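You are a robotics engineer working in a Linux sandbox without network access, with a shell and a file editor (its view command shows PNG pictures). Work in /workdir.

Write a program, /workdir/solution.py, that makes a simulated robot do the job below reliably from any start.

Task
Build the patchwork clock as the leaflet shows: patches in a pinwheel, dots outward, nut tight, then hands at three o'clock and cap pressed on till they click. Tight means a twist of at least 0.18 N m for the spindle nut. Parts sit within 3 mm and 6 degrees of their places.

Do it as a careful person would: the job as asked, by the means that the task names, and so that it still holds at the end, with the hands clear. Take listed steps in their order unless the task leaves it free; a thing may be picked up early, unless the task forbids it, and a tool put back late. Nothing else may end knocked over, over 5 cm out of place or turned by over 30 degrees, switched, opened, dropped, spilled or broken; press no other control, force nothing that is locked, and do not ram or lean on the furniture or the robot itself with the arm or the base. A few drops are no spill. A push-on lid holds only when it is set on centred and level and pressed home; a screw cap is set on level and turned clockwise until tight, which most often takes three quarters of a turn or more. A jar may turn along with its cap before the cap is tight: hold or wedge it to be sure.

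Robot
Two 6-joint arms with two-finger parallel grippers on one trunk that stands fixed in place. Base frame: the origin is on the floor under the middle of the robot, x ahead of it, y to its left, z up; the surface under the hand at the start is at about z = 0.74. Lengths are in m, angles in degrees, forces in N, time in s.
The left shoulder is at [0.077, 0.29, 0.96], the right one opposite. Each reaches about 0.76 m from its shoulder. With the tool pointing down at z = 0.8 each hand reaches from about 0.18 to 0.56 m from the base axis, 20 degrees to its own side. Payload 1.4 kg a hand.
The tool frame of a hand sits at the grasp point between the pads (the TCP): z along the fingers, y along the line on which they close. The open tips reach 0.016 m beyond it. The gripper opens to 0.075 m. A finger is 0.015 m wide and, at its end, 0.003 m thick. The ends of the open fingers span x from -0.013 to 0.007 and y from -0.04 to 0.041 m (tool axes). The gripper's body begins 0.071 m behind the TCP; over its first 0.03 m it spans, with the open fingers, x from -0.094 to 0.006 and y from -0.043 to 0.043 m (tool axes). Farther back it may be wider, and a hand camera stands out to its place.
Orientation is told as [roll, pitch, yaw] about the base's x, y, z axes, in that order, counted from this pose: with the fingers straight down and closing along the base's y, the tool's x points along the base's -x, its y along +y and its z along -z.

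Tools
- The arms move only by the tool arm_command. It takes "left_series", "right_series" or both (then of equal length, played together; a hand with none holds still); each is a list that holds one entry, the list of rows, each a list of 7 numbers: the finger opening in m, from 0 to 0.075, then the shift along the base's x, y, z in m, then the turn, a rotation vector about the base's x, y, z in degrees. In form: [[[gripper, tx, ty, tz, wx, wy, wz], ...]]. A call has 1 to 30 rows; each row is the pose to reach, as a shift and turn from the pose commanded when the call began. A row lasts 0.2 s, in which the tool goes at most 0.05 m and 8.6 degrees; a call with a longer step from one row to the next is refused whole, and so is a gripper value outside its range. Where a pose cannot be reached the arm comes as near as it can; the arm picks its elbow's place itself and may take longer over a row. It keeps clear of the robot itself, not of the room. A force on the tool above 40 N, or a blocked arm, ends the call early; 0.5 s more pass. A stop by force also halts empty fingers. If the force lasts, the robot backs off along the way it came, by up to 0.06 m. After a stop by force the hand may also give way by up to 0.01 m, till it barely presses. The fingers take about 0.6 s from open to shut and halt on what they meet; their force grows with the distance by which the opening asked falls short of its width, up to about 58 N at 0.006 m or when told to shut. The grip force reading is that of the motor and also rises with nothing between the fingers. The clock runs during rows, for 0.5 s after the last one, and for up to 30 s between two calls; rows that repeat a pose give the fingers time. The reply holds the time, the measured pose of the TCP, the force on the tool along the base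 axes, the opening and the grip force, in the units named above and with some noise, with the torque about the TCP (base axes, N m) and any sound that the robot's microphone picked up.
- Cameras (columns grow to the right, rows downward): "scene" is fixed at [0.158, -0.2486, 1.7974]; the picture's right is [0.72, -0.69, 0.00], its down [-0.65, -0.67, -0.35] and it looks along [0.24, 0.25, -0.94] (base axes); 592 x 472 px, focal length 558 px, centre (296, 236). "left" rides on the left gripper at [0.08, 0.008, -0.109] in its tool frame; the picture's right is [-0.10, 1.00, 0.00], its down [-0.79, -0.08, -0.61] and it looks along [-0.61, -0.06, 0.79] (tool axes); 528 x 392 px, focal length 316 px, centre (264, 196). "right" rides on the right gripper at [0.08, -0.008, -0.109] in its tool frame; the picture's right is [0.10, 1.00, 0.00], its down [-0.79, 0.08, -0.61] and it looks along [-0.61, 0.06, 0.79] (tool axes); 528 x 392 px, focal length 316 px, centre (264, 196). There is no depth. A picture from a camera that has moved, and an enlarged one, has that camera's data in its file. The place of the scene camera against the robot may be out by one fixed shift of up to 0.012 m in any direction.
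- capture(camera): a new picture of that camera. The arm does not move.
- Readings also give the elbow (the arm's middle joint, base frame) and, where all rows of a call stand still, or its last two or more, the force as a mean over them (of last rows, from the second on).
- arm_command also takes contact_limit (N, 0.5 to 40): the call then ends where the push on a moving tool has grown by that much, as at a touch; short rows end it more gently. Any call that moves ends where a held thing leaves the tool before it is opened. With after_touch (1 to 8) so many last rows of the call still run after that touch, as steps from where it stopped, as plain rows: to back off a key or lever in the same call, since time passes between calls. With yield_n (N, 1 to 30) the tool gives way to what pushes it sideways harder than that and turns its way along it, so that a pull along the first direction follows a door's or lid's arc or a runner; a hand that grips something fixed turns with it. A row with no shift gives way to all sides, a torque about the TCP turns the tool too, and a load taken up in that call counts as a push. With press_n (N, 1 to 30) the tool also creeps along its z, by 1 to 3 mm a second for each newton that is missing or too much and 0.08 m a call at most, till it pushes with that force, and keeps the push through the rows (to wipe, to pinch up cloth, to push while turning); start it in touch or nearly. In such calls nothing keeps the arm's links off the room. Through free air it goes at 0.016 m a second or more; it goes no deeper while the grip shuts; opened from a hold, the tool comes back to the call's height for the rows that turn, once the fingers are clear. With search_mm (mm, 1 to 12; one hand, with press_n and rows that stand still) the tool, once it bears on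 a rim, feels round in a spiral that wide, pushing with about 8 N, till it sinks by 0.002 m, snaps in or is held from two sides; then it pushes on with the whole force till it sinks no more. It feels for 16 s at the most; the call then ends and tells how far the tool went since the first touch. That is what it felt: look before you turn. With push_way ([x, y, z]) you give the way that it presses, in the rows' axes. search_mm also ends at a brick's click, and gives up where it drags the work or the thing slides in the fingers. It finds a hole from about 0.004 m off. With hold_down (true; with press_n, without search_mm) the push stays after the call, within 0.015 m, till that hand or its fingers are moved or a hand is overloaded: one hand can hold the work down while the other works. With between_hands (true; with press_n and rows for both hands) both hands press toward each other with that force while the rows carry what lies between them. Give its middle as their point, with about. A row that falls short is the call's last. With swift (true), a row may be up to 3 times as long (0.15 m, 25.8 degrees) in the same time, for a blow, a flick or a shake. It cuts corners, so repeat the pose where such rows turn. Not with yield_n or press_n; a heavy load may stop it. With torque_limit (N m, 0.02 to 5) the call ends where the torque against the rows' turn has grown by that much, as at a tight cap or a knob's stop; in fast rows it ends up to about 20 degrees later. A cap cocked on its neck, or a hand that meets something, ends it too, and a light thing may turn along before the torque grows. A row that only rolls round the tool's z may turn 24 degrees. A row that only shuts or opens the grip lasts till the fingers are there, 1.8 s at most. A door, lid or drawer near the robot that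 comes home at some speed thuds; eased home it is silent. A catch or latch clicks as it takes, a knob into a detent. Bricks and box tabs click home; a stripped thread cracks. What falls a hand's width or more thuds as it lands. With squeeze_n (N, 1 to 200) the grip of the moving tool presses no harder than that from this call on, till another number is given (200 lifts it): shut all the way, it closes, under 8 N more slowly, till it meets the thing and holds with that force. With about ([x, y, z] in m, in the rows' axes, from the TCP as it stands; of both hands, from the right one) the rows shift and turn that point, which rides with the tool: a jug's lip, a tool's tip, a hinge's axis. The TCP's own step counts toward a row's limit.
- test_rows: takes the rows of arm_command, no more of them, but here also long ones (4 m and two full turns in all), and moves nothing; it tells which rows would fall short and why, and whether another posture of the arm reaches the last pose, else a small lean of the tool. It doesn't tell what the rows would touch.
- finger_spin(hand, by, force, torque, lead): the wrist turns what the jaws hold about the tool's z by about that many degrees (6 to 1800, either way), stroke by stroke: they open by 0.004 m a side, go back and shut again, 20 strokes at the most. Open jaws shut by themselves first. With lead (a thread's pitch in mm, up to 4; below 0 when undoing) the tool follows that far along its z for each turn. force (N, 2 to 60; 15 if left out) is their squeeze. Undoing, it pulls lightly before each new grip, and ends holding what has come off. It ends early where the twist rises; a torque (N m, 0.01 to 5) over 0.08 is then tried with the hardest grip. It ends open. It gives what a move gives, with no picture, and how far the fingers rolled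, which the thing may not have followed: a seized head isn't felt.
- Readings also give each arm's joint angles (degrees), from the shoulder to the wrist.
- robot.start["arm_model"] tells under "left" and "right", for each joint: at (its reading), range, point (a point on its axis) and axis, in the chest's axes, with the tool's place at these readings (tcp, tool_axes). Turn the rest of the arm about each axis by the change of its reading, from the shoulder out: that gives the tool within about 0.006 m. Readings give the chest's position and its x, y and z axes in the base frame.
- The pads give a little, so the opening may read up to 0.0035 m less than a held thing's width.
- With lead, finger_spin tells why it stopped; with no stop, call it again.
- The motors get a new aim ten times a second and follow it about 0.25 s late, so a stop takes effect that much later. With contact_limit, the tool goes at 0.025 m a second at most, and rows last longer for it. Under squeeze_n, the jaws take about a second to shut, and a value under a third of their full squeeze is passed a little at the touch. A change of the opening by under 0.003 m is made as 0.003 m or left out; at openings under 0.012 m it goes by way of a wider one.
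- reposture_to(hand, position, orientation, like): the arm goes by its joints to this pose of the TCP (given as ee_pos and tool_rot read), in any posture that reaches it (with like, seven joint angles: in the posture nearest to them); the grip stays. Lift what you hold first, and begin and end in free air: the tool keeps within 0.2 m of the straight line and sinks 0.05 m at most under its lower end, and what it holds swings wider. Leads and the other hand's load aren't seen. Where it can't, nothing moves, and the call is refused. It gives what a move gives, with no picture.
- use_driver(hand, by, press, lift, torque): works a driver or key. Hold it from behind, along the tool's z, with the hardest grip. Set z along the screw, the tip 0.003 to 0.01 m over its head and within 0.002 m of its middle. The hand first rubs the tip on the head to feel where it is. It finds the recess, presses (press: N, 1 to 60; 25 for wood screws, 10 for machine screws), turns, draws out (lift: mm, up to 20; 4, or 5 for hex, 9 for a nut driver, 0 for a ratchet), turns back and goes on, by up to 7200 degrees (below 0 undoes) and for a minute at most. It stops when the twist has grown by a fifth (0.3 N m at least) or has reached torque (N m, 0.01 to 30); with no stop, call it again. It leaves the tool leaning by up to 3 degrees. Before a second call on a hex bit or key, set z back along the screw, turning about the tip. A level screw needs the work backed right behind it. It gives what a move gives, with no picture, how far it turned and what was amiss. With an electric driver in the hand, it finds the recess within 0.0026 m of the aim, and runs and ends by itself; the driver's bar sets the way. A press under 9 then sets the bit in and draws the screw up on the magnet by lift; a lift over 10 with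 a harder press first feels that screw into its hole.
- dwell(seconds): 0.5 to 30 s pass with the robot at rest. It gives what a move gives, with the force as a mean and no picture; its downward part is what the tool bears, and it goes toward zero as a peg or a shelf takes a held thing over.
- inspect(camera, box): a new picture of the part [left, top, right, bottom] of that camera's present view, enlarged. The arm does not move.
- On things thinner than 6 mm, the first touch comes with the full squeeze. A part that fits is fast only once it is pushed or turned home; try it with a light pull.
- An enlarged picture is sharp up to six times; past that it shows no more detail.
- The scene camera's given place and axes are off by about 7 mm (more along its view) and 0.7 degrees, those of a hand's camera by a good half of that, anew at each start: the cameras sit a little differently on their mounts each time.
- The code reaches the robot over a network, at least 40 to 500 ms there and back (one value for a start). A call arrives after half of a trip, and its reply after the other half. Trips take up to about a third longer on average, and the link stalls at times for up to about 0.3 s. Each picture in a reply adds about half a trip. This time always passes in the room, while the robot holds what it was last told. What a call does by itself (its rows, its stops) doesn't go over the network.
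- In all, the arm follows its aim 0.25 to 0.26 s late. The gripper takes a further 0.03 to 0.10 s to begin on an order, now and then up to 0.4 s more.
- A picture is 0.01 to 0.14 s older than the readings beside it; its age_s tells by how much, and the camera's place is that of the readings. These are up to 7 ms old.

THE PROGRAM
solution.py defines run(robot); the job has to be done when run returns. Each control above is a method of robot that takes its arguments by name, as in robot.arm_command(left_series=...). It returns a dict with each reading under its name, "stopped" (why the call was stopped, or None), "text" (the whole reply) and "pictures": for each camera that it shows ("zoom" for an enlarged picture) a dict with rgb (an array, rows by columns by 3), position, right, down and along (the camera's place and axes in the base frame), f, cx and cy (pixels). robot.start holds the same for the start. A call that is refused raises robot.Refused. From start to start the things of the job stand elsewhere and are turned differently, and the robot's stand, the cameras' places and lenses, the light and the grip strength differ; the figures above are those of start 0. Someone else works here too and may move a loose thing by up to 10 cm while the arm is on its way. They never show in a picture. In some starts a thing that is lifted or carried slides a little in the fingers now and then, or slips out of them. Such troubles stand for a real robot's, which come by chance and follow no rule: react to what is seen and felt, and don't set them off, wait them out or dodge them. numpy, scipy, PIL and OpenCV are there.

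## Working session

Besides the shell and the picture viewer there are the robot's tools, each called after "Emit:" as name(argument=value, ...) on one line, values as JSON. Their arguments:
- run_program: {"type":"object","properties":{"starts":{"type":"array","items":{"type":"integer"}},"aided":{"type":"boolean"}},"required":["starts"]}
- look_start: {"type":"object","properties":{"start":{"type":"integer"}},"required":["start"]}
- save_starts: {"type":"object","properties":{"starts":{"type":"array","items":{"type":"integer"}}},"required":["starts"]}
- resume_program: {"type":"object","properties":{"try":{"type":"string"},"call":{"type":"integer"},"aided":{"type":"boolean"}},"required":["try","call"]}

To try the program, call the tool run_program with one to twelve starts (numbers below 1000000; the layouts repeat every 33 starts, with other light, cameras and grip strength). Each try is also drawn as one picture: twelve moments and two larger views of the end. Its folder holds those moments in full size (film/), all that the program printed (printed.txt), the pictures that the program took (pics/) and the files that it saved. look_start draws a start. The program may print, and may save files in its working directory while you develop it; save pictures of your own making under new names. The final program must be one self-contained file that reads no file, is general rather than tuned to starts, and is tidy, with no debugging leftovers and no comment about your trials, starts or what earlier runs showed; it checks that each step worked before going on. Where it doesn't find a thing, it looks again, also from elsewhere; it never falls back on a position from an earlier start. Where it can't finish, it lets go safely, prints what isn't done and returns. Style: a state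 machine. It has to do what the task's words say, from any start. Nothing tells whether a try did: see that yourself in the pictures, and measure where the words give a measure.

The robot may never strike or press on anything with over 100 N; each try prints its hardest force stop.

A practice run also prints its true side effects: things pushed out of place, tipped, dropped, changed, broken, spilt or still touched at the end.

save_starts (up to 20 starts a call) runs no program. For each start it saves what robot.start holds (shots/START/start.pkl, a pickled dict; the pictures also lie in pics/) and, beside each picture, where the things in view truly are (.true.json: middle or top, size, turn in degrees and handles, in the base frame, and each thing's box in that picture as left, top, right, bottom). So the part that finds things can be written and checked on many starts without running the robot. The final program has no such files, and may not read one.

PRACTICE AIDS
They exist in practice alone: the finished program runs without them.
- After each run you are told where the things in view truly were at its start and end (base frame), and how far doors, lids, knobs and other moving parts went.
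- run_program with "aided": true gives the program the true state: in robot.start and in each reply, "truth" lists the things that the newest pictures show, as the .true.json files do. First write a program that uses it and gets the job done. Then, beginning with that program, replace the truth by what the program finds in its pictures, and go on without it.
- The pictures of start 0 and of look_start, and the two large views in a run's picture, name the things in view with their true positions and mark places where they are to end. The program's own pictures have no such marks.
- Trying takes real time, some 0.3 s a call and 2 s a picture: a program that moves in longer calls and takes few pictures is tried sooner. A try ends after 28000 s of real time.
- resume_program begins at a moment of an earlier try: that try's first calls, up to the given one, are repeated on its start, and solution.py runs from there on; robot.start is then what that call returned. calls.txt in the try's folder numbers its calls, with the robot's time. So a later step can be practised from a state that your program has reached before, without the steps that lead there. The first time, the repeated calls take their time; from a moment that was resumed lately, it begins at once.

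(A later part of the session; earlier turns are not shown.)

```bash
cd /workdir; sed -n 1,330p src/g_job.py
```

```text
from f_plan import *  #DEV


# ---------------------------------------------------------------- the job

SQUEEZE = 50
MOST_ATTEMPTS = 12
MOST_TROUBLES = 50
MOST_STROKES = 45
STIFF_TWIST = 0.12
TIGHT_READING = 0.42  # N m; the reading holds up to 0.2 N m of the wrist's own friction
REVIEW_VIEWS = [(240, 0, 0, -15), (240, 70, 0, -5), (240, -70, 0, -5)]
CALIBRATION_VIEWS = [(330, 0, 0, 0), (280, 55, 8, 10), (290, 80, -12, -5), (270, 5, 0, 25),
                     (280, -55, -8, 10), (290, -80, 12, -5)]


class Job:
    """A state machine: each state is a method that does one step and returns the next state."""

    def __init__(self, robot):
        self.robot, self.bench = robot, Bench()
        self.arms = [Arm(robot, "left"), Arm(robot, "right")]
        self.arm = self.arms[0]     # the arm at work; the other one is parked
        self.part = None            # the part whose turn it is
        self.choice = None          # what the planner chose for the present step
        self.sighted = None         # the part's pose as the working arm sees it
        self.held = None            # the part's pose in the tool's frame while it is gripped
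        self.depth_error = 0.0      # how much farther from the camera it is than it seems
        self.ledge = None           # the height over its seat that it is about to pass
        self.clock = None           # the clock's pose as the working arm saw it last
        self.face_checked = False   # whether all that goes under the nut has been seen in place
        self.misses = self.troubles = self.strokes = 0

    def run(self, state):
        while state:
            checkpoint(self, state)  #DEV
            try:
                state = state()
            except (Trouble, self.robot.Refused) as trouble:
                note("TROUBLE", trouble)  #DEV
                print(f"While in state '{state.__name__}': {trouble}")
                self.troubles += 1
                state = self.recover if self.troubles < MOST_TROUBLES + 5 else self.report

    # Moving about

    def use(self, arm):
        """Parks the other arm if it was at work."""
        if self.arm is not arm:
            self.travel(self.arm.rest)
        self.arm = arm

    def rising(self, q):
        """Joint angles from q upward until the gripper and its load clear everything on the table."""
        arm, path = self.arm, [q]
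        corners = gripper_corners(arm.width)
        if self.held is not None:
            corners = np.r_[corners, apply(self.held, self.part.shape.corners)]
        for _ in range(20):
            tool = arm.tool_at(path[-1])
            points = apply(tool, corners)
            apart = 0 if self.bench.clock is None else norm((points - self.bench.clock[:3, 3])[:, :2], axis=1)
            lack = (np.interp(apart, (130, 200), (TABLE + 112, TABLE + 65)) - points[:, 2]).max()
            if lack < 2:
                break
            rise = min(lack, 20)
            q = arm.joints_for(shifted(tool, rise * Z))
            if q is None:
                q = path[-1] + np.eye(6)[1] * rise / jacobian(arm.side, path[-1], tool[:3, 3])[2, 1]
            path.append(q)
        return path

    def rise(self):
        path = self.rising(self.arm.q)[1:]
        if path:
            self.arm.glide(path)

    def travel(self, goal):
        if goal is None:
            raise Trouble("a pose is out of reach")
        up, down = self.rising(self.arm.q), self.rising(goal)
        across = [self.rising(q)[-1] for q in self.arm.spaced(up[-1], down[-1:], 34, 6)]
        self.arm.glide(up[1:] + across + down[-2::-1], 38)
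        self.arm.synchronise()

    def steer(self, measure, tolerance, tries=14):
        """Corrects the arm until measure() gives a point and an error within the tolerance."""
        tolerance = np.array(tolerance, float)
        for ease in np.linspace(-0.6, 3.3, tries).clip(1):
            point, error = measure()
            note("  steer", error)  #DEV
            if (np.abs(error) < ease * tolerance).all():
                return
            self.arm.correct(point, error, tolerance)
        raise Trouble(f"the {self.arm.name} arm does not get to where it should")

    def tip_error(self, goal):
        """The point between the fingertips, and its step to where it is at a pose of the tool."""
        tips = pose(p=12 * Z)
        return apply(self.arm.tool, 12 * Z), step_between(self.arm.tool @ tips, goal @ tips)

    def look_at(self, arm, target, *how):
        q = viewpoint(arm, np.array(target, float), *how)
        if q is not None:
            self.use(arm)
            if self.held is None:
                arm.opening = WIDE_OPEN
            self.travel(q)
        return q is not None

    def let_go(self, opening, way):
        self.arm.open_to(opening)
        self.held = None
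        self.arm.line_to(shifted(self.arm.tool, way), 6, free=False)

    # Seeing at close range

    def see_held(self, slack=1.0):
        """Checks that the part is still in the fingers, and notes how it sits there."""
        arm, part = self.arm, self.part
        if arm.width < width_across(part, inv(self.held)) - 7:
            raise Trouble(f"the {part.name} is not in the fingers")
        part.last_seen = arm.tool[:3, 3]
        fit = self.bench.close_look(arm, part, arm.tool @ self.held, slack + 0.5)
        pivot = pose(p=apply(self.held, part.hub))
        for swing in (20, -20, 40, -40, 60, -60, 80, -80):
            if fit.score < 0.45:
                T = arm.tool @ pivot @ pose(ry(swing)) @ inv(pivot) @ self.held
                fit = max(fit, followed(fit.view, part.shape, T, 8, (6, 10)), key=by_score)
        note("  held", fit.score, fit.share_seen, step_between(self.held, arm.mount @ fit.T), "w", arm.width)  #DEV
        if fit.score < 0.35:
            raise Trouble(f"the {part.name} does not sit in the fingers as it should")
        held = part.turned_like(arm.mount @ fit.T, self.held)
        sight, slip = arm.mount[:3, :3] @ unit(fit.T[:3, 3]), apply(held, part.hub) - apply(self.held, part.hub)
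        believable = math.inf if slack > 1 else 0.15 + 2 * norm(np.cross(sight, slip))
        self.held = shifted(held, sight * (np.clip(slip @ sight, -believable, believable) - slip @ sight))

    def see_clock(self):
        """Notes the clock's pose as the working arm's camera sees it now."""
        view = self.arm.look()
        if self.held is not None:
            view.gripper = view.gripper + self.part.shape.hulls(inv(self.arm.mount) @ self.held)
        fit = self.bench.track_clock(view)
        if not fit:
            self.bench.clock_lost = True
            raise Trouble("the clock is not where it was")
        self.clock = fit.in_room

    def see_seated(self, part, seat):
        """Looks at a seat; gives the part's fit there and whether it sits in it."""
        fit, into_clock = self.bench.close_look(self.arm, part, self.clock @ seat, 4), inv(self.clock)
        keep("seated " + part.name, view=fit.view, T=fit.T, clock=self.clock, seat=seat)  #DEV
        # The nut drags the square round a little, so until then the square has to be the truer.
        most_turn = 2.5 if part.kind == "square" and not self.strokes else 5
        eye = apply(into_clock, self.arm.camera[:3, 3])
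        sits = fit.score > 0.4 and part.sits(into_clock @ fit.in_room, seat, eye, most_turn)
        note("RESULT", part.name, sits, fit.score, fit.share_seen, step_between(seat, part.turned_like(into_clock @ fit.in_room, seat)))  #DEV
        return fit, sits

    def see_nut(self):
        """The height of the nut on the spindle."""
        part = self.part
        T = self.clock @ pose(p=Z * np.clip(part.T[2, 3] - self.clock[2, 3], 19, 27))
        fit = self.bench.close_look(self.arm, part, T, 6)
        if fit.score < 0.35:
            raise Trouble("the nut is not on the spindle")
        seen, eye = apply(inv(self.clock), np.array([fit.in_room[:3, 3], self.arm.camera[:3, 3]]))
        sight = seen - eye
        height = seen[2] - sight[2] * (seen[:2] @ sight[:2]) / (sight[:2] @ sight[:2])
        note("  nut", fit.score, seen, height, tilt_of(inv(self.clock) @ fit.in_room), "clock", self.clock[:3, 3], yaw_of(self.clock))  #DEV
        part.lies_at(self.clock @ pose(p=height * Z))
        return height

    def unconfirmed(self, seats):
        """Looks at the clock from several sides; gives those of some parts that are never seen in their seats."""
        seats = dict(seats)
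        for arm, how in itertools.product(sorted(self.arms, key=lambda arm: arm is not self.arm), REVIEW_VIEWS):
            if seats and self.look_at(arm, self.bench.clock[:3, 3] + 20 * Z, *how):
                self.see_clock()
                seats = {part: seat for part, seat in seats.items() if not self.see_seated(part, seat)[1]}
        return list(seats)

    def seek_clock(self, arm):
        places = [] if self.bench.clock is None else [self.bench.clock[:2, 3]]
        places += itertools.product((450, 570, 330), (50, 200, -100))
        for swing, place in itertools.product((0, 40), places):
            if self.look_at(arm, (*place, CLOCK_FLOOR), 350, swing) and self.bench.find_clock(arm.look()):
                return
        raise Trouble("the clock is nowhere to be seen")

    def as_mapped(self, T):
        """A pose that is seen on the clock, freed of the arm's own error."""
        return self.bench.clock @ inv(self.clock) @ T

    def seat_error(self):
        """The step of the held part's foot to its seat, in the clock's frame."""
        foot = pose(p=Z * self.part.foot)
        here = inv(self.clock) @ shifted(self.arm.tool @ self.held, self.depth_error * self.sight())
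        return step_between(here @ foot, self.part.turned_like(self.choice.T, here) @ foot)

    def foot(self):
        return apply(self.arm.tool @ self.held, Z * self.part.foot)

    def sight(self):
        return unit(self.foot() - self.arm.camera[:3, 3])

    # States: getting to know the bench

    def begin(self):
        for arm in self.arms:
            arm.synchronise()
            arm.glide([arm.rest])
        return self.calibrate

    def calibrate(self):
        """Learns each camera's mount from its fingers, and the joints' offsets from views of the clock."""
        bench, sightings = self.bench, []
        for arm in self.arms:
            self.seek_clock(arm)
            nominal, tips = inv(arm.mount), []
            for how in CALIBRATION_VIEWS:
                if self.look_at(arm, bench.clock[:3, 3], *how):
                    view = arm.look()
                    clock = bench.find_clock(view)
                    if clock:
                        bench.note_tab(clock)
                        sightings.append((arm, arm.q, clock.T))
                    view.blockers = []
                    fingers = Fit(view, fingers_shape(arm.width), nominal, 8, (6, 0.2))
                    if fingers.score > 0.6:
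                        tips.append(fingers.T[:3, 3])
                        arm.mount = inv(pose(nominal[:3, :3], np.median(tips, axis=0)))
            note("mount", len(tips), np.median(tips, axis=0) - nominal[:3, 3], np.std(tips, axis=0))  #DEV
        misfit = fit_offsets(self.arms, sightings)
        quarters = bench.tab_votes.argmax()
        arm, q, T = sightings[-1]
        bench.clock = levelled(arm.tool_at(q) @ arm.mount @ T) @ pose(rz(90 * quarters))
        bench.tab_votes = np.roll(bench.tab_votes, -quarters)
        note("calibrated", len(sightings), misfit, bench.tab_votes, bench.clock[:3, 3], yaw_of(bench.clock))  #DEV
        if misfit > 14 + 3 * self.troubles or bench.tab_votes[0] < bench.tab_votes[1:].max() + 1:
            raise Trouble("the views of the clock do not agree")
        return self.survey

    def survey(self):
        """Maps the boards and the parts on either side of the clock."""
        bench = self.bench
        looks = [(arm, bench.clock[:3, 3] + (ahead, 230 * arm.side, -20))
                 for arm in self.arms for ahead in (-20, -120, 70)]
        for arm, target in reversed(looks):
            if self.look_at(arm, target, 340):
                bench.note_boards(arm.look())
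        bench.map_boards()
        for arm, target in looks:
            if self.look_at(arm, target, 320):
                bench.scan(arm)
        dump_world(self)  #DEV
        return self.choose

    # States: taking a part

    def choose(self):
        """Takes up the leaflet's next step."""
        self.part = part = next((part for part in self.bench.parts if part.seat is None), None)
        self.part = part = next((p for p in self.bench.parts if p.seat is None and p.kind not in TR["skip"]), None)  #DEV
        if part is None or part.kind == "nut" and not self.face_checked:
            return self.review
        part.attempts += 1
        note("PART", part.name, part.attempts)  #DEV
        if part.attempts > MOST_ATTEMPTS or self.troubles > MOST_TROUBLES:
            return self.finish
        return self.find if part.T is None else self.plan

    def find(self):
        """Searches the table for the part, beginning where it was last known to be."""
        part, bench = self.part, self.bench
        last = part.last_seen
        if last is None:
            last = bench.clock[:3, 3] + Y * (230 if part.kind == "patch" else -230)
        grid = np.array(list(itertools.product((230, 360, 490, 620), (-450, -280, -100, 100, 280, 450))))
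        grid = grid[np.argsort(norm(grid - last[:2], axis=1))]
        looks = [(last[:2], 240, swing) for swing in (0, 50, -50)]
        looks += [(place, 300, swing) for swing in (0, 45) for place in grid]
        for place, distance, swing in looks:
            arm = self.arm if self.arm.side * place[1] > -40 else self.arms[int(place[1] < 0)]
            if self.look_at(arm, (*place, TABLE + 10), distance, swing):
                bench.scan(arm, part)
                if part.T is not None:
                    return self.plan
        print(f"The {part.name} is nowhere to be seen.")
        return self.finish

    def plan(self):
        part, bench = self.part, self.bench
        seat = bench.seat_near(part)
        if seat is not None and not self.unconfirmed({part: seat}):
            part.T, part.seat = None, seat
            return self.choose
        if part.kind == "nut" and bench.threaded(part, part.T) and part.T[2, 3] < bench.clock[2, 3] + 36:
            return self.regrip
        self.choice = Planner(bench, self.arms, part).first_grasp()
        tell_choice(self, "plan", self.choice, part.T)  #DEV
        if self.choice.arm is None:
            bench.doubt(part)
            raise Trouble(f"there is no way to take the {part.name}")
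        return self.approach

    def approach(self):
        """Hovers over the part and checks that it, and what lies round it, are where they were."""
        part, bench, choice = self.part, self.bench, self.choice
        arm, planned, tool = choice.arm, part.T, part.T @ choice.T
        self.use(arm)
        arm.opening = choice.opening if bench.over_clock(planned[:3, 3], 30) else WIDE_OPEN
        part.failed_grasps.append((arm.name, choice.T))
        self.travel(arm.joints_for(shifted(tool, way_out(tool))))
        fit = bench.close_look(arm, part, planned, 14, (6, 6))
        if fit.score < 0.45 or fit.body_score < 0.3:
            bench.doubt(part)
            bench.scan(arm, part)
            self.rise()
            return self.choose
        self.sighted, threaded = part.turned_like(fit.in_room, planned), bench.threaded(part, planned)
        if bench.over_clock(planned[:3, 3]):
            self.see_clock()
            part.lies_at(bench.rested(part, self.as_mapped(self.sighted)))
        else:
            bench.recheck_round(arm, part, self.sighted)
        change = step_between(planned, part.T)
        crowding, _ = Planner(bench, self.arms, part).room(part.T @ choice.T, width_across(part, choice.T),
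                                                           way_out(tool))
        note("approach", fit.score, change, step_between(part.T, self.sighted), crowding)  #DEV
```

```bash
cd /workdir; sed -n 330,650p src/g_job.py
```

```text
        note("approach", fit.score, change, step_between(part.T, self.sighted), crowding)  #DEV
        moved_off = norm(change[:3]) > 10 or norm(change[3:]) > 12 or threaded != bench.threaded(part, part.T)
        if moved_off or crowding > choice.cost + 2:
            self.rise()
            return self.choose
        return self.pick

    def pick(self):
        """Lowers the open fingers round the part by sight, grips it and lifts it."""
        arm, part, grasp = self.arm, self.part, self.choice.T
        rise, R, threaded = way_out(part.T @ grasp), part.T[:3, :3], self.bench.threaded(part, part.T)
        hub = apply(self.sighted, part.hub)

        def goal(share):
            lying = rz(yaw_of(self.sighted @ inv(part.T))) @ R
            return shifted(pose(lying, apply(self.sighted, part.hub) - lying @ part.hub) @ grasp, rise * share)

        def measure(share):
            fit = self.bench.close_look(arm, part, self.sighted, 2, (2, 1.5))
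            if fit.score < 0.5:
                fit = self.bench.close_look(arm, part, self.sighted, 9 if share else 4)
            if fit.score > 0.4 and norm(apply(fit.in_room, part.hub) - hub) < 14:
                self.sighted = part.turned_like(fit.in_room, part.T)
            elif share:
                raise Trouble(f"the {part.name} is not where it was")
            return self.tip_error(goal(share))

        above = (apply(part.T, part.body)[:, 2].max() - apply(part.T @ grasp, 16 * Z)[2] + 7) / rise[2]
        arm.opening = self.choice.opening
        arm.line_to(goal(above))
        self.steer(lambda: measure(above), (1.5, 1.5, 3, 2, 2, 2))
        arm.line_to(goal(0.08), 6, free=False)
        self.steer(lambda: measure(0), (1, 1, 0.9, 2.5, 2.5, 1.5))
        held = inv(arm.tool) @ self.sighted
        closing = held[:3, :3] @ part.across(grasp[:3, 1])
        centred = turn_onto(closing, Y) @ held[:3, :3]
        self.held = pose(centred, apply(held, part.hub) * (1, 0, 1) - centred @ part.hub)
        self.depth_error, self.misses = 0.0, 0
        part.lose()
        arm.grip(SQUEEZE)
        if threaded:
            self.choice = replace(self.choice, T=part.seats[0])
            self.see_held(4)
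            self.see_clock()
            return self.align
        part.fastened = False
        arm.line_to(shifted(arm.tool, 0.8 * rise), free=False)
        self.see_held(4)
        part.failed_grasps.pop()
        return self.carry

    def carry(self):
        """Decides from the way the part sits in the fingers whether it can go to its seat."""
        planner, grasp = Planner(self.bench, self.arms, self.part), inv(self.held)
        seating, detour = planner.seating(self.arm, grasp), RELAY_COST * (1 + self.part.relays)
        seating.cost += planner.unfitness(grasp)
        tell_choice(self, "seating", seating, None)  #DEV
        if seating.cost > (planner.seatable[0][0] if planner.seatable else 0) + detour:
            self.choice = planner.staging(self.arm, grasp)
            tell_choice(self, "staging", self.choice, None)  #DEV
            if min(self.choice.cost, seating.cost) == math.inf:
                self.choice = planner.righting(self.arm, grasp)
                tell_choice(self, "righting", self.choice, None)  #DEV
            if self.choice.cost + detour < seating.cost:
                return self.set_down
        if seating.cost == math.inf:
            raise Trouble(f"there is nowhere to put the {self.part.name}")
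        self.choice = seating
        return self.bring

    def set_down(self):
        """Sets the part on the table, to be taken again in a better way."""
        arm, part, place = self.arm, self.part, self.choice.T
        tool = place @ inv(self.held)
        tool[2, 3] += max(0, TABLE + 0.5 - apply(tool, gripper_corners(arm.width))[:, 2].min())
        rise = way_out(tool)
        self.travel(arm.joints_for(shifted(tool, rise)))
        if arm.width < width_across(part, inv(self.held)) - 7:
            raise Trouble(f"the {part.name} is not in the fingers")
        part.last_seen = tool[:3, 3]
        arm.line_to(shifted(tool, 10 * Z), 8, free=False)
        arm.line_to(shifted(tool, -7 * Z), 3, free=False)
        landed = arm.tool @ self.held
        note("set down", step_between(place, landed), arm.force)  #DEV
        self.let_go(self.choice.opening, rise)
        if tilt_of(place) < 1:
            part.lies_at(pose(rz(yaw_of(landed)), (*landed[:2, 3], place[2, 3])))
        part.relays += 1
        return self.choose

    # States: putting it in its place

    def bring(self):
        """Carries the part to a pose over its seat, clear of the spindle."""
        hover = self.bench.clock @ self.part.above(self.choice.T) @ inv(self.held)
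        self.travel(self.arm.joints_for(hover))
        self.see_held(4)
        self.see_clock()
        change = step_between(hover, self.bench.clock @ self.part.above(self.choice.T) @ inv(self.held))
        if norm(change[:3]) > 15 or norm(change[3:]) > 7:
            raise Trouble(f"the clock has moved, or the {self.part.name} has slid in the fingers")
        self.see_held(1.2)
        return self.align

    def align(self):
        """Steers the part by sight to just above the next ledge that it has to pass."""
        arm, part, seat = self.arm, self.part, self.choice.T
        hover, eased, caught, before = 1.5, 0.0, 0, math.inf
        hunch = rz(137 * self.misses) @ X * 0.5 * math.sqrt(max(self.misses - 2, 0))
        for _ in range(40):
            error = self.seat_error()
            self.ledge, play = part.next_ledge(-error[2])
            gap, drift = -error[2] - self.ledge, arm.sinking(self.foot()) @ self.clock[:3, :3] * (1, 1, 0)

            def way_to(gap):
                lead = drift * min(gap + play - 0.3, hover + 1.5)
                return error[:3] + (part.above(seat, self.ledge + gap) - seat)[:3, 3] - lead + hunch

            aside, far = norm(way_to(gap)), max(gap - hover - 1.5, 0)
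            note("  seat", error, "ledge", self.ledge, "gap", gap, "aside", aside, "F", arm.force)  #DEV
            if norm(error[3:5]) > 9:
                raise Trouble(f"the {part.name} has turned in the fingers")
            if gap < -PASSED:
                return self.lower
            allowed = 0.25 + play / 3 + eased + 0.15 * far
            aligned = aside < allowed and np.abs(error[3:]).max() < 1.1 + allowed
            if aligned and not far or part.kind == "nut" and -error[2] < part.ledges[-1][0] - 0.7:
                return self.insert
            eased += 0.04 * (not far)
            caught, before = (caught + 1) * (abs(aside - before) < 0.1 * aside), aside
            if caught > 1 and not far:
                hover = min(max(hover, gap) + 0.6, 3.5)
            error[:3] = way_to(max(0.3 * gap if aligned else gap + 1.2 * (caught > 0 and far > 0), hover))
            slack, tilt = 0.6 * allowed, 0.7 if gap > 6 else 1.2
            arm.correct(self.foot(), (error.reshape(2, 3) @ self.clock[:3, :3].T).ravel(),
                        np.array([slack, slack, 0.9 + far / 6, tilt, tilt, 0.8]), gap > 0.5 and caught < 2)
            if caught or gap < 0.5:
                self.see_held()
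            self.see_clock()
        raise Trouble(f"the {part.name} does not come into line with its seat")

    def insert(self):
        """Lets the part sink past the ledge; if it lands on it, that tells the error of its seen depth."""
        part, gap = self.part, -self.seat_error()[2] - self.ledge
        if self.arm.sink(self.foot(), max(gap, 1), 2) < gap + PASSED + 0.7:
            self.arm.sink(self.foot(), 0, 5 if part.on_spindle else 3)
        self.see_held()
        self.see_clock()
        gap = -self.seat_error()[2] - self.ledge
        note("  insert", self.seat_error(), "gap", gap, "depth", self.depth_error, "sight", self.sight() @ self.bench.clock[:3, :3])  #DEV
        if part.kind == "nut" and self.ledge + gap < part.ledges[-1][0] + (1 if self.misses else -0.6):
            return self.screw
        if gap > -PASSED:
            self.misses += 1
            self.depth_error -= 0.7 * np.clip(gap, -2, 2) / self.sight()[2] * part.on_spindle
            if self.misses > 9:
                raise Trouble(f"the {part.name} does not go in")
        return self.align

    def lower(self):
        """Slides the part down its pocket or its step of the spindle, turning it true."""
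        part, before = self.part, math.inf
        low_enough = 3.5 if part.kind in FASTENED else 0.8
        for _ in range(8):
            error = self.seat_error()
            note("  lower", error)  #DEV
            height, turn_needed = -error[2], error[5]
            if (height < low_enough or height > before - 0.4) and abs(turn_needed) < 1.2:
                break
            self.arm.correct(self.foot(), np.r_[-self.clock[:3, 2] * max(height - 4, 0), 0, 0, turn_needed],
                             np.array([0.3, 0.3, 0.5, 1, 1, 0.8]), False)
            self.arm.sink(self.foot(), 1, 4)
            self.see_held()
            self.see_clock()
            before = height
        return {"nut": self.screw, "hand": self.click, "cap": self.click}.get(part.kind, self.release)

    def screw(self):
        """Turns the nut by one stroke of the wrist, or until it grows stiff."""
        arm, hub = self.arm, apply(self.arm.tool @ self.held, self.part.hub)
        self.strokes += 1
        try:
            arm.bear_along(arm.circling(hub, 6, 40) or [arm.q], hub, 4, torque_limit=STIFF_TWIST)
        except Stopped:
            note("stroke stopped", self.strokes, arm.q, arm.torque)  #DEV
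            return self.tighten
        note("stroke", self.strokes, arm.q, "lag", arm.aim - arm.q, arm.force, arm.torque, "w", arm.width, "dp", apply(arm.tool @ self.held, self.part.hub) - hub)  #DEV
        return self.regrip

    def regrip(self):
        """Lets go of the nut, turns the wrist back and takes hold again by sight."""
        part = self.part
        if self.held is not None:
            part.lies_at(self.arm.tool @ self.held)
            self.let_go(50, 10 * Z)
        if self.strokes > MOST_STROKES:
            return self.finish
        self.choice = min((longest_stroke(arm, part, part.T[:3, 3]) for arm in self.arms),
                          key=lambda choice: choice.cost + 4 * (choice.arm is not self.arm))
        arm, grasp = self.choice.arm, self.choice.T
        if arm is None:
            raise Trouble("the nut is out of reach")
        self.use(arm)
        arm.opening = self.choice.opening
        self.travel(arm.joints_for(shifted(grasp, part.T[:3, 3] + STROKE_HOVER * Z)))
        self.see_clock()
        height = self.see_nut()

        def measure():
            self.see_clock()
            return self.tip_error(goal())

        def goal():
            return self.clock @ pose(rz(-yaw_of(self.clock)), height * Z) @ grasp

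        arm.line_to(goal(), 6, free=False)
        self.steer(measure, (1.2, 1.2, 0.9, 2.5, 2.5, 6))
        self.held, self.choice.T = inv(arm.tool) @ self.clock @ pose(p=height * Z), part.seats[0]
        self.held[1, 3] = self.depth_error = 0.0
        part.lose()
        arm.grip(SQUEEZE)
        return self.screw

    def tighten(self):
        """Turns the nut on in small steps, bearing down so that the clock stays put, until the twist is enough."""
        arm, hub = self.arm, apply(self.arm.tool @ self.held, self.part.hub)
        twists = []
        for q in arm.circling(hub, 2, 30):
            arm.bear_along([q], hub, 11)
            twists.append(arm.twist)
            note("  tighten", arm.q[5], arm.twist, "lag", arm.aim - arm.q, arm.force, "w", arm.width)  #DEV
            if arm.twist > TIGHT_READING + 0.08 or np.greater(twists, TIGHT_READING).sum() > 2:
                self.part.fastened = True
                return self.release
            if len(twists) > 9 and max(twists[-4:]) < 2 * STIFF_TWIST:
                return self.screw
        return self.regrip

    def click(self):
        """Presses harder and harder until the part is heard to snap on."""
        for force in (10, 18, 25, 31):
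            if not self.arm.clicked:
                self.arm.sink(self.foot(), 1, force)
                note("  click", force, self.arm.clicked, self.seat_error())  #DEV
        return self.release

    def release(self):
        """Lets go, and checks from above that the part sits in its place."""
        arm, part = self.arm, self.part
        part.fastened |= arm.clicked and part.kind in ("hand", "cap")
        left_at = inv(self.clock) @ arm.tool @ self.held
        self.let_go(self.choice.opening, 20 * Z)
        self.rise()
        arm.open_to(WIDE_OPEN)
        self.see_clock()
        fit, sits = self.see_seated(part, self.choice.T)
        if sits and (part.fastened or part.kind not in FASTENED):
            part.seat = self.choice.T
            return self.choose
        fit = max(fit, self.bench.close_look(arm, part, self.clock @ left_at, 4), key=by_score)
        if fit.score > 0.45:
            part.lies_at(self.as_mapped(fit.in_room))
        return self.choose

    # States: troubles and the end

    def recover(self):
        """Brings the arm clear after a step has failed, and picks up the work again."""
        arm, part, bench = self.arm, self.part, self.bench
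        if not bench.slabs:
            return self.calibrate if self.troubles < 8 else self.finish
        if self.held is not None and arm.width < 1:
            self.held = None
            arm.open_to(self.choice.opening)
        if self.held is not None and bench.threaded(part, arm.tool @ self.held):
            return self.release
        self.rise()
        if bench.clock_lost:
            self.seek_clock(arm)
        if self.held is None:
            if part is not None and part.seat is None:
                part.lose()
            return self.choose
        part.attempts += 1
        try:
            self.see_held(8)
            if part.attempts % 4 and self.troubles < MOST_TROUBLES:
                return self.carry
        except Trouble:
            self.held = pose(self.held[:3, :3], 12 * Z - self.held[:3, :3] @ part.hub)
        self.choice = Planner(bench, self.arms, part).righting(arm, inv(self.held))
        return self.set_down if self.choice.arm else self.finish

    def review(self):
        """Checks every seated part once more, before the nut and at the end; loose ones are seated anew."""
        bench = self.bench
        astray = self.unconfirmed({part: part.seat for part in bench.parts if part.seat is not None})
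        for part in astray:
            part.lies_at(bench.clock @ part.seat)
        self.face_checked = not astray
        return self.choose if self.part else self.finish

    def finish(self):
        """Parks the arm, after laying on the table anything that it still holds."""
        arm = self.arm
        self.travel(arm.rest)
        if self.held is not None:
            points = np.r_[gripper_corners(arm.width), apply(self.held, self.part.shape.corners)]
            height = apply(arm.tool, points)[:, 2].min() - TABLE
            arm.line_to(shifted(arm.tool, -height * Z), 8, free=False)
            self.let_go(WIDE_OPEN, height * Z)
        return self.report

    def report(self):
        undone = [part.name for part in self.bench.parts if part.seat is None]
        print("Not done: " + ", ".join(undone) + "." if undone else "The clock is built.")


def run(robot):
    job = Job(robot)
    job.run(job.begin)
```

```bash
cd /workdir; cat src/b_shapes.py; cat dev/stub_full.py; cat dev/stub_survey.py; cat dev/dv.py; ls runs | tail -14
```

```text
from a_geometry import *  #DEV


# ---------------------------------------------------------------- what the things look like

OUTLINE, CREASE, LIGHT_INSIDE, DARK_INSIDE = range(4)
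BODY, LIGHT, OTHER = 1, 2, 3
TABLE = 740.0
CLOCK_FLOOR = TABLE + 30
PITCH = 40.5
SPINDLE_TOP = 55.0
THREAD_LEAD = 1.5
SPINDLE_STEPS = [(SPINDLE_TOP, 1.6), (49.0, 2.6), (39.0, 3.6), (28.5, 5.0)]  # top and radius of each step
RIM_DOTS = np.array([rz(90 * quarter) @ (76, 43.88 * side, 4.45) for quarter in range(4) for side in (-1, 1)])


class Shape:
    """A rigid thing: convex pieces, marks on its faces and points along its edges."""

    def __init__(self, colour, spacing=2.0, roughness=0.05):
        self.colour = self.edge_colour = colour
        self.spacing, self.roughness = spacing, roughness
        self.pieces, self.labels, self.marks, self.drums = [], [], [], []
        self.edges = np.zeros((0, 16))
        self.solids = self.pieces
        self.outline_symmetry, self.face, self.printed = 360, None, None

    @cached_property
    def corners(self):
        return np.vstack([piece.corners for piece in self.pieces])

    @cached_property
    def middle(self):
        return (self.corners.min(0) + self.corners.max(0)) / 2

    @cached_property
    def span(self):
        return norm(np.ptp(self.corners, axis=0))

    @cached_property
    def skin(self):
        """Points spread over the surface."""
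        points = []
        for piece in self.solids:
            low, high = piece.corners.reshape(2, -1, 3)
            for ring in np.linspace(low, high, int(norm(high[0] - low[0]) / 7) + 2):
                for a, b in zip(ring, np.roll(ring, -1, 0)):
                    points += list(np.linspace(a, b, int(norm(b - a) / 4) + 2)[1:])
        return np.array(points)

    def hulls(self, T):
        return [piece.moved(T) for piece in self.solids]

    def _add(self, points, tangent, normal_a, normal_b, rounding, kind, weight):
        vectors = np.broadcast_arrays(points, tangent, normal_a, normal_b)
        numbers = np.tile([rounding, kind, weight, len(self.pieces) - 1], (len(points), 1))
        self.edges = np.vstack([self.edges, np.hstack([*vectors, numbers])])

    def line(self, a, b, *rest):
        count = max(1, int(norm(b - a) / self.spacing))
        share = (np.arange(count)[:, None] + 1) / (count + 1)
        self._add(a + (b - a) * share, unit(b - a), *rest)

    def bulk(self, outline, bottom, top, label=OTHER):
        self.pieces.append(Hull.prism(outline, bottom, top, self.colour == "black"))
        self.labels.append(label)
        return self

    def block(self, outline, bottom, top, rounding, foot_weight=1.0):
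        """An upright convex prism with rounded edges; the outline runs anticlockwise."""
        self.bulk(outline, bottom, top, BODY)
        corners = at_height(outline, 0)
        out = np.cross(unit(np.roll(corners, -1, 0) - corners), Z)
        before = np.roll(out, 1, 0)
        corners -= rounding * (out + before) / (1 + (out * before).sum(1))[:, None]
        low, high = Z * (bottom + rounding), Z * (top - rounding)
        for a, b, side, last in zip(corners, np.roll(corners, -1, 0), out, before):
            self.line(a + high, b + high, side, Z, rounding, OUTLINE, 1)
            self.line(a + low, b + low, side, -Z, rounding, OUTLINE, foot_weight)
            if top - bottom > 2 * self.spacing:
                self.line(a + low, a + high, side, last, rounding, OUTLINE, foot_weight)
        return self

    def rim(self, radius, z, slope_a, slope_b):
        """A circular edge between two faces whose normals rise by the two slopes."""
        out = at_height(circle(1, int(2 * math.pi * radius / self.spacing)), 0)
        a, b = (out * math.cos(s * DEG) + Z * math.sin(s * DEG) for s in (slope_a, slope_b))
        self._add(out * radius + Z * z, np.cross(Z, out), a, b, 0, OUTLINE, 1)
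        return self

    def drum(self, radius, bottom, top, *rims):
        """An upright cylinder whose edges are given by rims."""
        self.bulk(circle(radius), bottom, top, BODY)
        self.drums.append((radius, bottom + 0.7, top - 0.7, len(self.pieces) - 1))
        for rim in rims:
            self.rim(*rim)
        return self

    def ring(self, radius, top):
        """A cylinder with chamfered edges."""
        return self.drum(radius, 0, top, (radius - 0.7, 0, -45, -90), (radius, 0.7, 0, -45),
                         (radius, top - 0.7, 0, 45), (radius - 0.7, top, 45, 90))

    def bore(self, radius, top, weight):
        """A hole whose wall has the colour of the faces."""
        outline = circle(radius, 24)[::-1]
        return self.mark(outline, top, CREASE, weight).mark(outline, 0, CREASE, weight, -1)

    def mark(self, outline, z, kind, weight=1.0, facing=1):
        """A print or an opening on a level face; the outline runs anticlockwise."""
        corners = at_height(outline, z)
        for a, b in zip(corners, np.roll(corners, -1, 0)):
            self.line(a, b, np.cross(unit(b - a), Z), Z * facing, 0, kind, weight)
        self.marks.append((corners, Z * facing, LIGHT if kind == LIGHT_INSIDE else OTHER))
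        return self

    def light_print(self, outline, z, outline_symmetry):
        """A print on the top face, which alone tells the shape from itself turned by an angle."""
        across = [np.arange(2.5 - half, half - 2, 1.7) for half in self.corners.max(0)[:2]]
        self.outline_symmetry, self.face = outline_symmetry, at_height(np.array(list(itertools.product(*across))), z)
        self.printed = Hull.prism(outline, z - 1, z + 1).distance(self.face) < 0
        return self.mark(outline, z, LIGHT_INSIDE)

    def visible_edges(self, T):
        """Points, tangents, outward directions, kinds, weights and glossiness, for a camera at the origin."""
        eye = inv(T)[:3, 3]
        point, tangent, a, b = (self.edges[:, i:i + 3] for i in range(0, 12, 3))
        rounding, kind, weight, owner = self.edges[:, 12:].T
        sight = unit(eye - point)
        front_a, front_b = (a * sight).sum(1), (b * sight).sum(1)
        solid = kind == OUTLINE
        crease = solid & (np.minimum(front_a, front_b) > 0.15)
        keep = np.where(solid, crease | (front_a * front_b < 0), front_b > 0.15)
        across = unit(np.cross(tangent, sight))
        across *= np.sign((across * (a + b)).sum(1))[:, None]
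        point = point + np.where(crease[:, None], unit(a + b), across) * rounding[:, None]
        glossy = (kind <= CREASE) & (front_b > 0) & (b[:, 2] != 0)
        rows = [np.c_[point, tangent, np.where((solid & ~crease)[:, None], across, a), np.where(crease, CREASE, kind),
                      np.where(crease, 0.4, 1) * weight, owner, glossy][keep]]
        for radius, bottom, top, piece in self.drums:
            if norm(eye[:2]) > 1.5 * radius:
                for side in (-1, 1):
                    out = rz(side * math.acos(radius / norm(eye[:2])) / DEG) @ unit(eye * (1, 1, 0))
                    rows.append([[*(out * radius + Z * z), *Z, *out, OUTLINE, 1, piece, 0]
                                 for z in np.linspace(bottom, top, 7)[1:-1]])
        rows = np.vstack(rows)
        point = apply(T, rows[:, :3])
        keep = rows[:, 10] > 0
        if len(self.pieces) > 1:
            rays, distance = unit(point), norm(point, axis=1)
            for i, piece in enumerate(self.pieces):
                hit = np.where(rows[:, 11] == i, np.inf, piece.moved(T).entry(rays, 0.2))
                keep &= hit > distance
                if self.labels[i] == BODY:
                    keep &= np.isinf(hit) | (rows[:, 9] != OUTLINE)
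        rows, R = rows[keep], T[:3, :3]
        return point[keep], rows[:, 3:6] @ R.T, rows[:, 6:9] @ R.T, rows[:, 9], rows[:, 10], rows[:, 12]


def patch_shape(colour):
    """The cream half lies on the side of +y and -x."""
    shape = Shape(colour, 2.5).bulk(rectangle(14.5, 14.5), -6, 0).block(rectangle(28.05, 28.05), 0, 18, 1.1)
    return shape.light_print(rectangle(27, 27)[:3], 18.25, 90)


def strip_shape():
    """The dot lies toward +x."""
    shape = Shape("brown").bulk(rectangle(14.5, 5.5), -6, 0).block(rectangle(28, 11.3), 0, 8.1, 1.2)
    return shape.light_print(circle(5.05, 20, 19), 8.5, 180)


def square_shape():
    shape = Shape("green", 1.3).block(rectangle(11.3, 11.3), 0, 18, 0.8)
    return shape.mark(circle(5.65), 18, DARK_INSIDE, 0.6).mark(circle(5.65), 0, DARK_INSIDE, 0.6, -1)


def nut_shape():
    return Shape("brass", 1.0, 0.2).ring(12.8, 9).bore(5.53, 9, 1.5)


def cap_shape():
    shape = Shape("red", 0.7).drum(6.8, 7, 10.05, (6.8, 7, 0, 1), (6.8, 10.05, 0, 62))
    shape.edge_colour = "glossy red"
    return shape.ring(6.99, 7).mark(circle(1.9, 12), 0, DARK_INSIDE, 1, -1)


def hand_shape(radius, hole, widest, width, tip):
    """The blade leaves the foot of the hub toward +x."""
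    blade = [(radius - 2, 2.9), (radius - 2, -2.9), (widest, -width), (tip, 0), (widest, width)]
    return Shape("black", 1.0).block(np.array(blade), 0.16, 1.88, 0).ring(radius, 9).bore(hole, 9, 0.8)


def clock_shape():
    """The origin is at the spindle's foot, and x points to twelve o'clock."""
    shape = Shape("wood", 5.0).bulk(rectangle(12, 15, 94), -12, -6)
    shape.bulk(circle(5, 8), 0, 28.5).bulk(circle(3.2, 8), 28.5, SPINDLE_TOP)
    shape.solids = shape.pieces + [Hull.prism(rectangle(82, 82), -12, -0.6)]
    shape.block(rectangle(82.1, 82.1), -12, 4.5, 0.8, 0.3)
    for quarter in range(4):
        R = rz(90 * quarter)[:2, :2].T
        shape.solids.append(Hull.prism(rectangle(6, 82, 76) @ R, 0, 4.5))
        shape.mark(rectangle(15.25, 15.25, PITCH, PITCH) @ R, 0, DARK_INSIDE, 0.8)
        shape.mark(rectangle(15.25, 6.2, PITCH) @ R, 0, DARK_INSIDE, 0.8)
    shape.mark(rectangle(70, 70), 4.5, DARK_INSIDE, 0.3)
    for x, y, z in RIM_DOTS:
        shape.mark(circle(2.45, 10, x, y), z, DARK_INSIDE, 2)
    return shape


def fingers_shape(opening):
    """The outlines of the fingers that their own camera sees, in the tool's frame."""
    shape = Shape("black", 0.8)
    lines = [((6.5, 2.66, 14), (6.5, 7.41, -12.55), Y, 1), ((6.5, 7.41, -12.55), (6.5, 16.77, -35), Y, 0.5),
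             ((-7.38, 0, 14), (-37.73, 0, -30), -Y, 0.3), ((5.5, 0, 15.8), (5.5, 2.45, 15.8), X, 8)]
    for mirror, (a, b, out, weight) in itertools.product([(1, 1, 1), (1, -1, 1)], lines):
        shape.line((a + Y * opening / 2) * mirror, (b + Y * opening / 2) * mirror, out * mirror, X, 0,
                   DARK_INSIDE, weight)
    return shape


# Height along the tool's z, rear edge along its x and thickness, for sections through a finger.
FINGER_SECTIONS = [(15.8, -5, 2.7), (-12.5, -28, 7.8), (-30, -45, 15.5), (-42, -63, 23), (-48, -88, 36),
                   (-71, -90, 41)]
FINGER_FRONT = 6.5


def finger_hulls(side):
    rings = [[(x, side * y, z) for x in (rear, FINGER_FRONT) for y in (0, thick)]
             for z, rear, thick in FINGER_SECTIONS]
    return [Hull(a + b, black=True) for a, b in zip(rings, rings[1:])]


FINGERS = {side: finger_hulls(side) for side in (-1, 1)}
PALM = Hull.prism(rectangle(50, 48, -44), -90, -57, black=True)


def gripper_hulls(opening, T=np.eye(4)):
    return [PALM.moved(T)] + [hull.moved(T @ pose(p=Y * side * opening / 2))
                              for side in (-1, 1) for hull in FINGERS[side]]
import sys; sys.path.insert(0,'/workdir/dev')
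from devsol import *
import time
T0=time.time()
def hook(job,state):
    if job.troubles>=10 or time.time()-T0>3000: raise StopIteration
def run(robot):
    main(robot,hook=hook)
import sys; sys.path.insert(0,'/workdir/dev')
from devsol import *
def hook(job,state):
    if state.__name__=='choose' or job.troubles>3:
        pickle.dump(list(TR['all'].values()),open('alltruth.pkl','wb')); raise StopIteration
def run(robot):
    main(robot,hook=hook)
import os
os.environ['OPENBLAS_NUM_THREADS']='1';os.environ['OMP_NUM_THREADS']='1'
import sys,pickle,glob,time
sys.path.insert(0,'/workdir/src')
from c_vision import *
from plot import *
np.set_printoptions(precision=2,suppress=True,linewidth=200)
def campose(p):
    R=np.array([p['right'],p['down'],p['along']]).T
    u,_,v=np.linalg.svd(R);return pose(u@v,np.array(p['position'])*1000)
def toolp(r,h):
    a,b,c=r[h+'_tool_rot'];return pose(rz(c)@ry(b)@rx(a)@DOWN,np.array(r[h+'_ee_pos'])*1000)
def mkview(p):
    C=campose(p);h=p['cam']
    return View(p,C,gripper_hulls(p['r'][h+'_grip_width']*1000,inv(C)@toolp(p['r'],h)))
def overlay(fit,size=300,text='',gain=1,e=None):
    v=fit.view;e=e or fit.edges
    if len(e.pixels)==0: return cv2.resize(v.rgb,(size,size))
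    lo,hi=e.pixels.min(0),e.pixels.max(0);c=(lo+hi)/2;s=size/((hi-lo).max()*1.2+8);o=c-size/2/s
    im=cv2.warpAffine(v.rgb,np.c_[np.eye(2),-o]*s,(size,size),flags=cv2.INTER_CUBIC)
    if gain!=1: im=(255*(im/255.)**gain).astype(np.uint8)
    for u,q,d in zip((e.pixels-o)*s,e.quality,e.offset):
        cv2.circle(im,tuple(int(x) for x in np.rint(u*8)),6,(0,255,255) if q>.15 and abs(d)<1.5*fit.noise else (255,0,255),-1,cv2.LINE_AA,3)
    cv2.putText(im,f'{fit.score:.2f} '+text,(3,14),0,.45,(0,0,0),3);cv2.putText(im,f'{fit.score:.2f} '+text,(3,14),0,.45,(255,255,255));return im
def kept(f):
    d=pickle.load(open(f,'rb'));p=d['view'];v=View(p,p['camera'],[Hull(*h) for h in p['gripper']]);v.blockers=[Hull(*h) for h in p['blockers']];d['view']=v;return d
029_start7
029_start8
030_start36
030_start46
030_start52
030_start54
030_start55
030_start56
030_start60
030_start61
030_start62
030_start63
030_start69
030_start89
```

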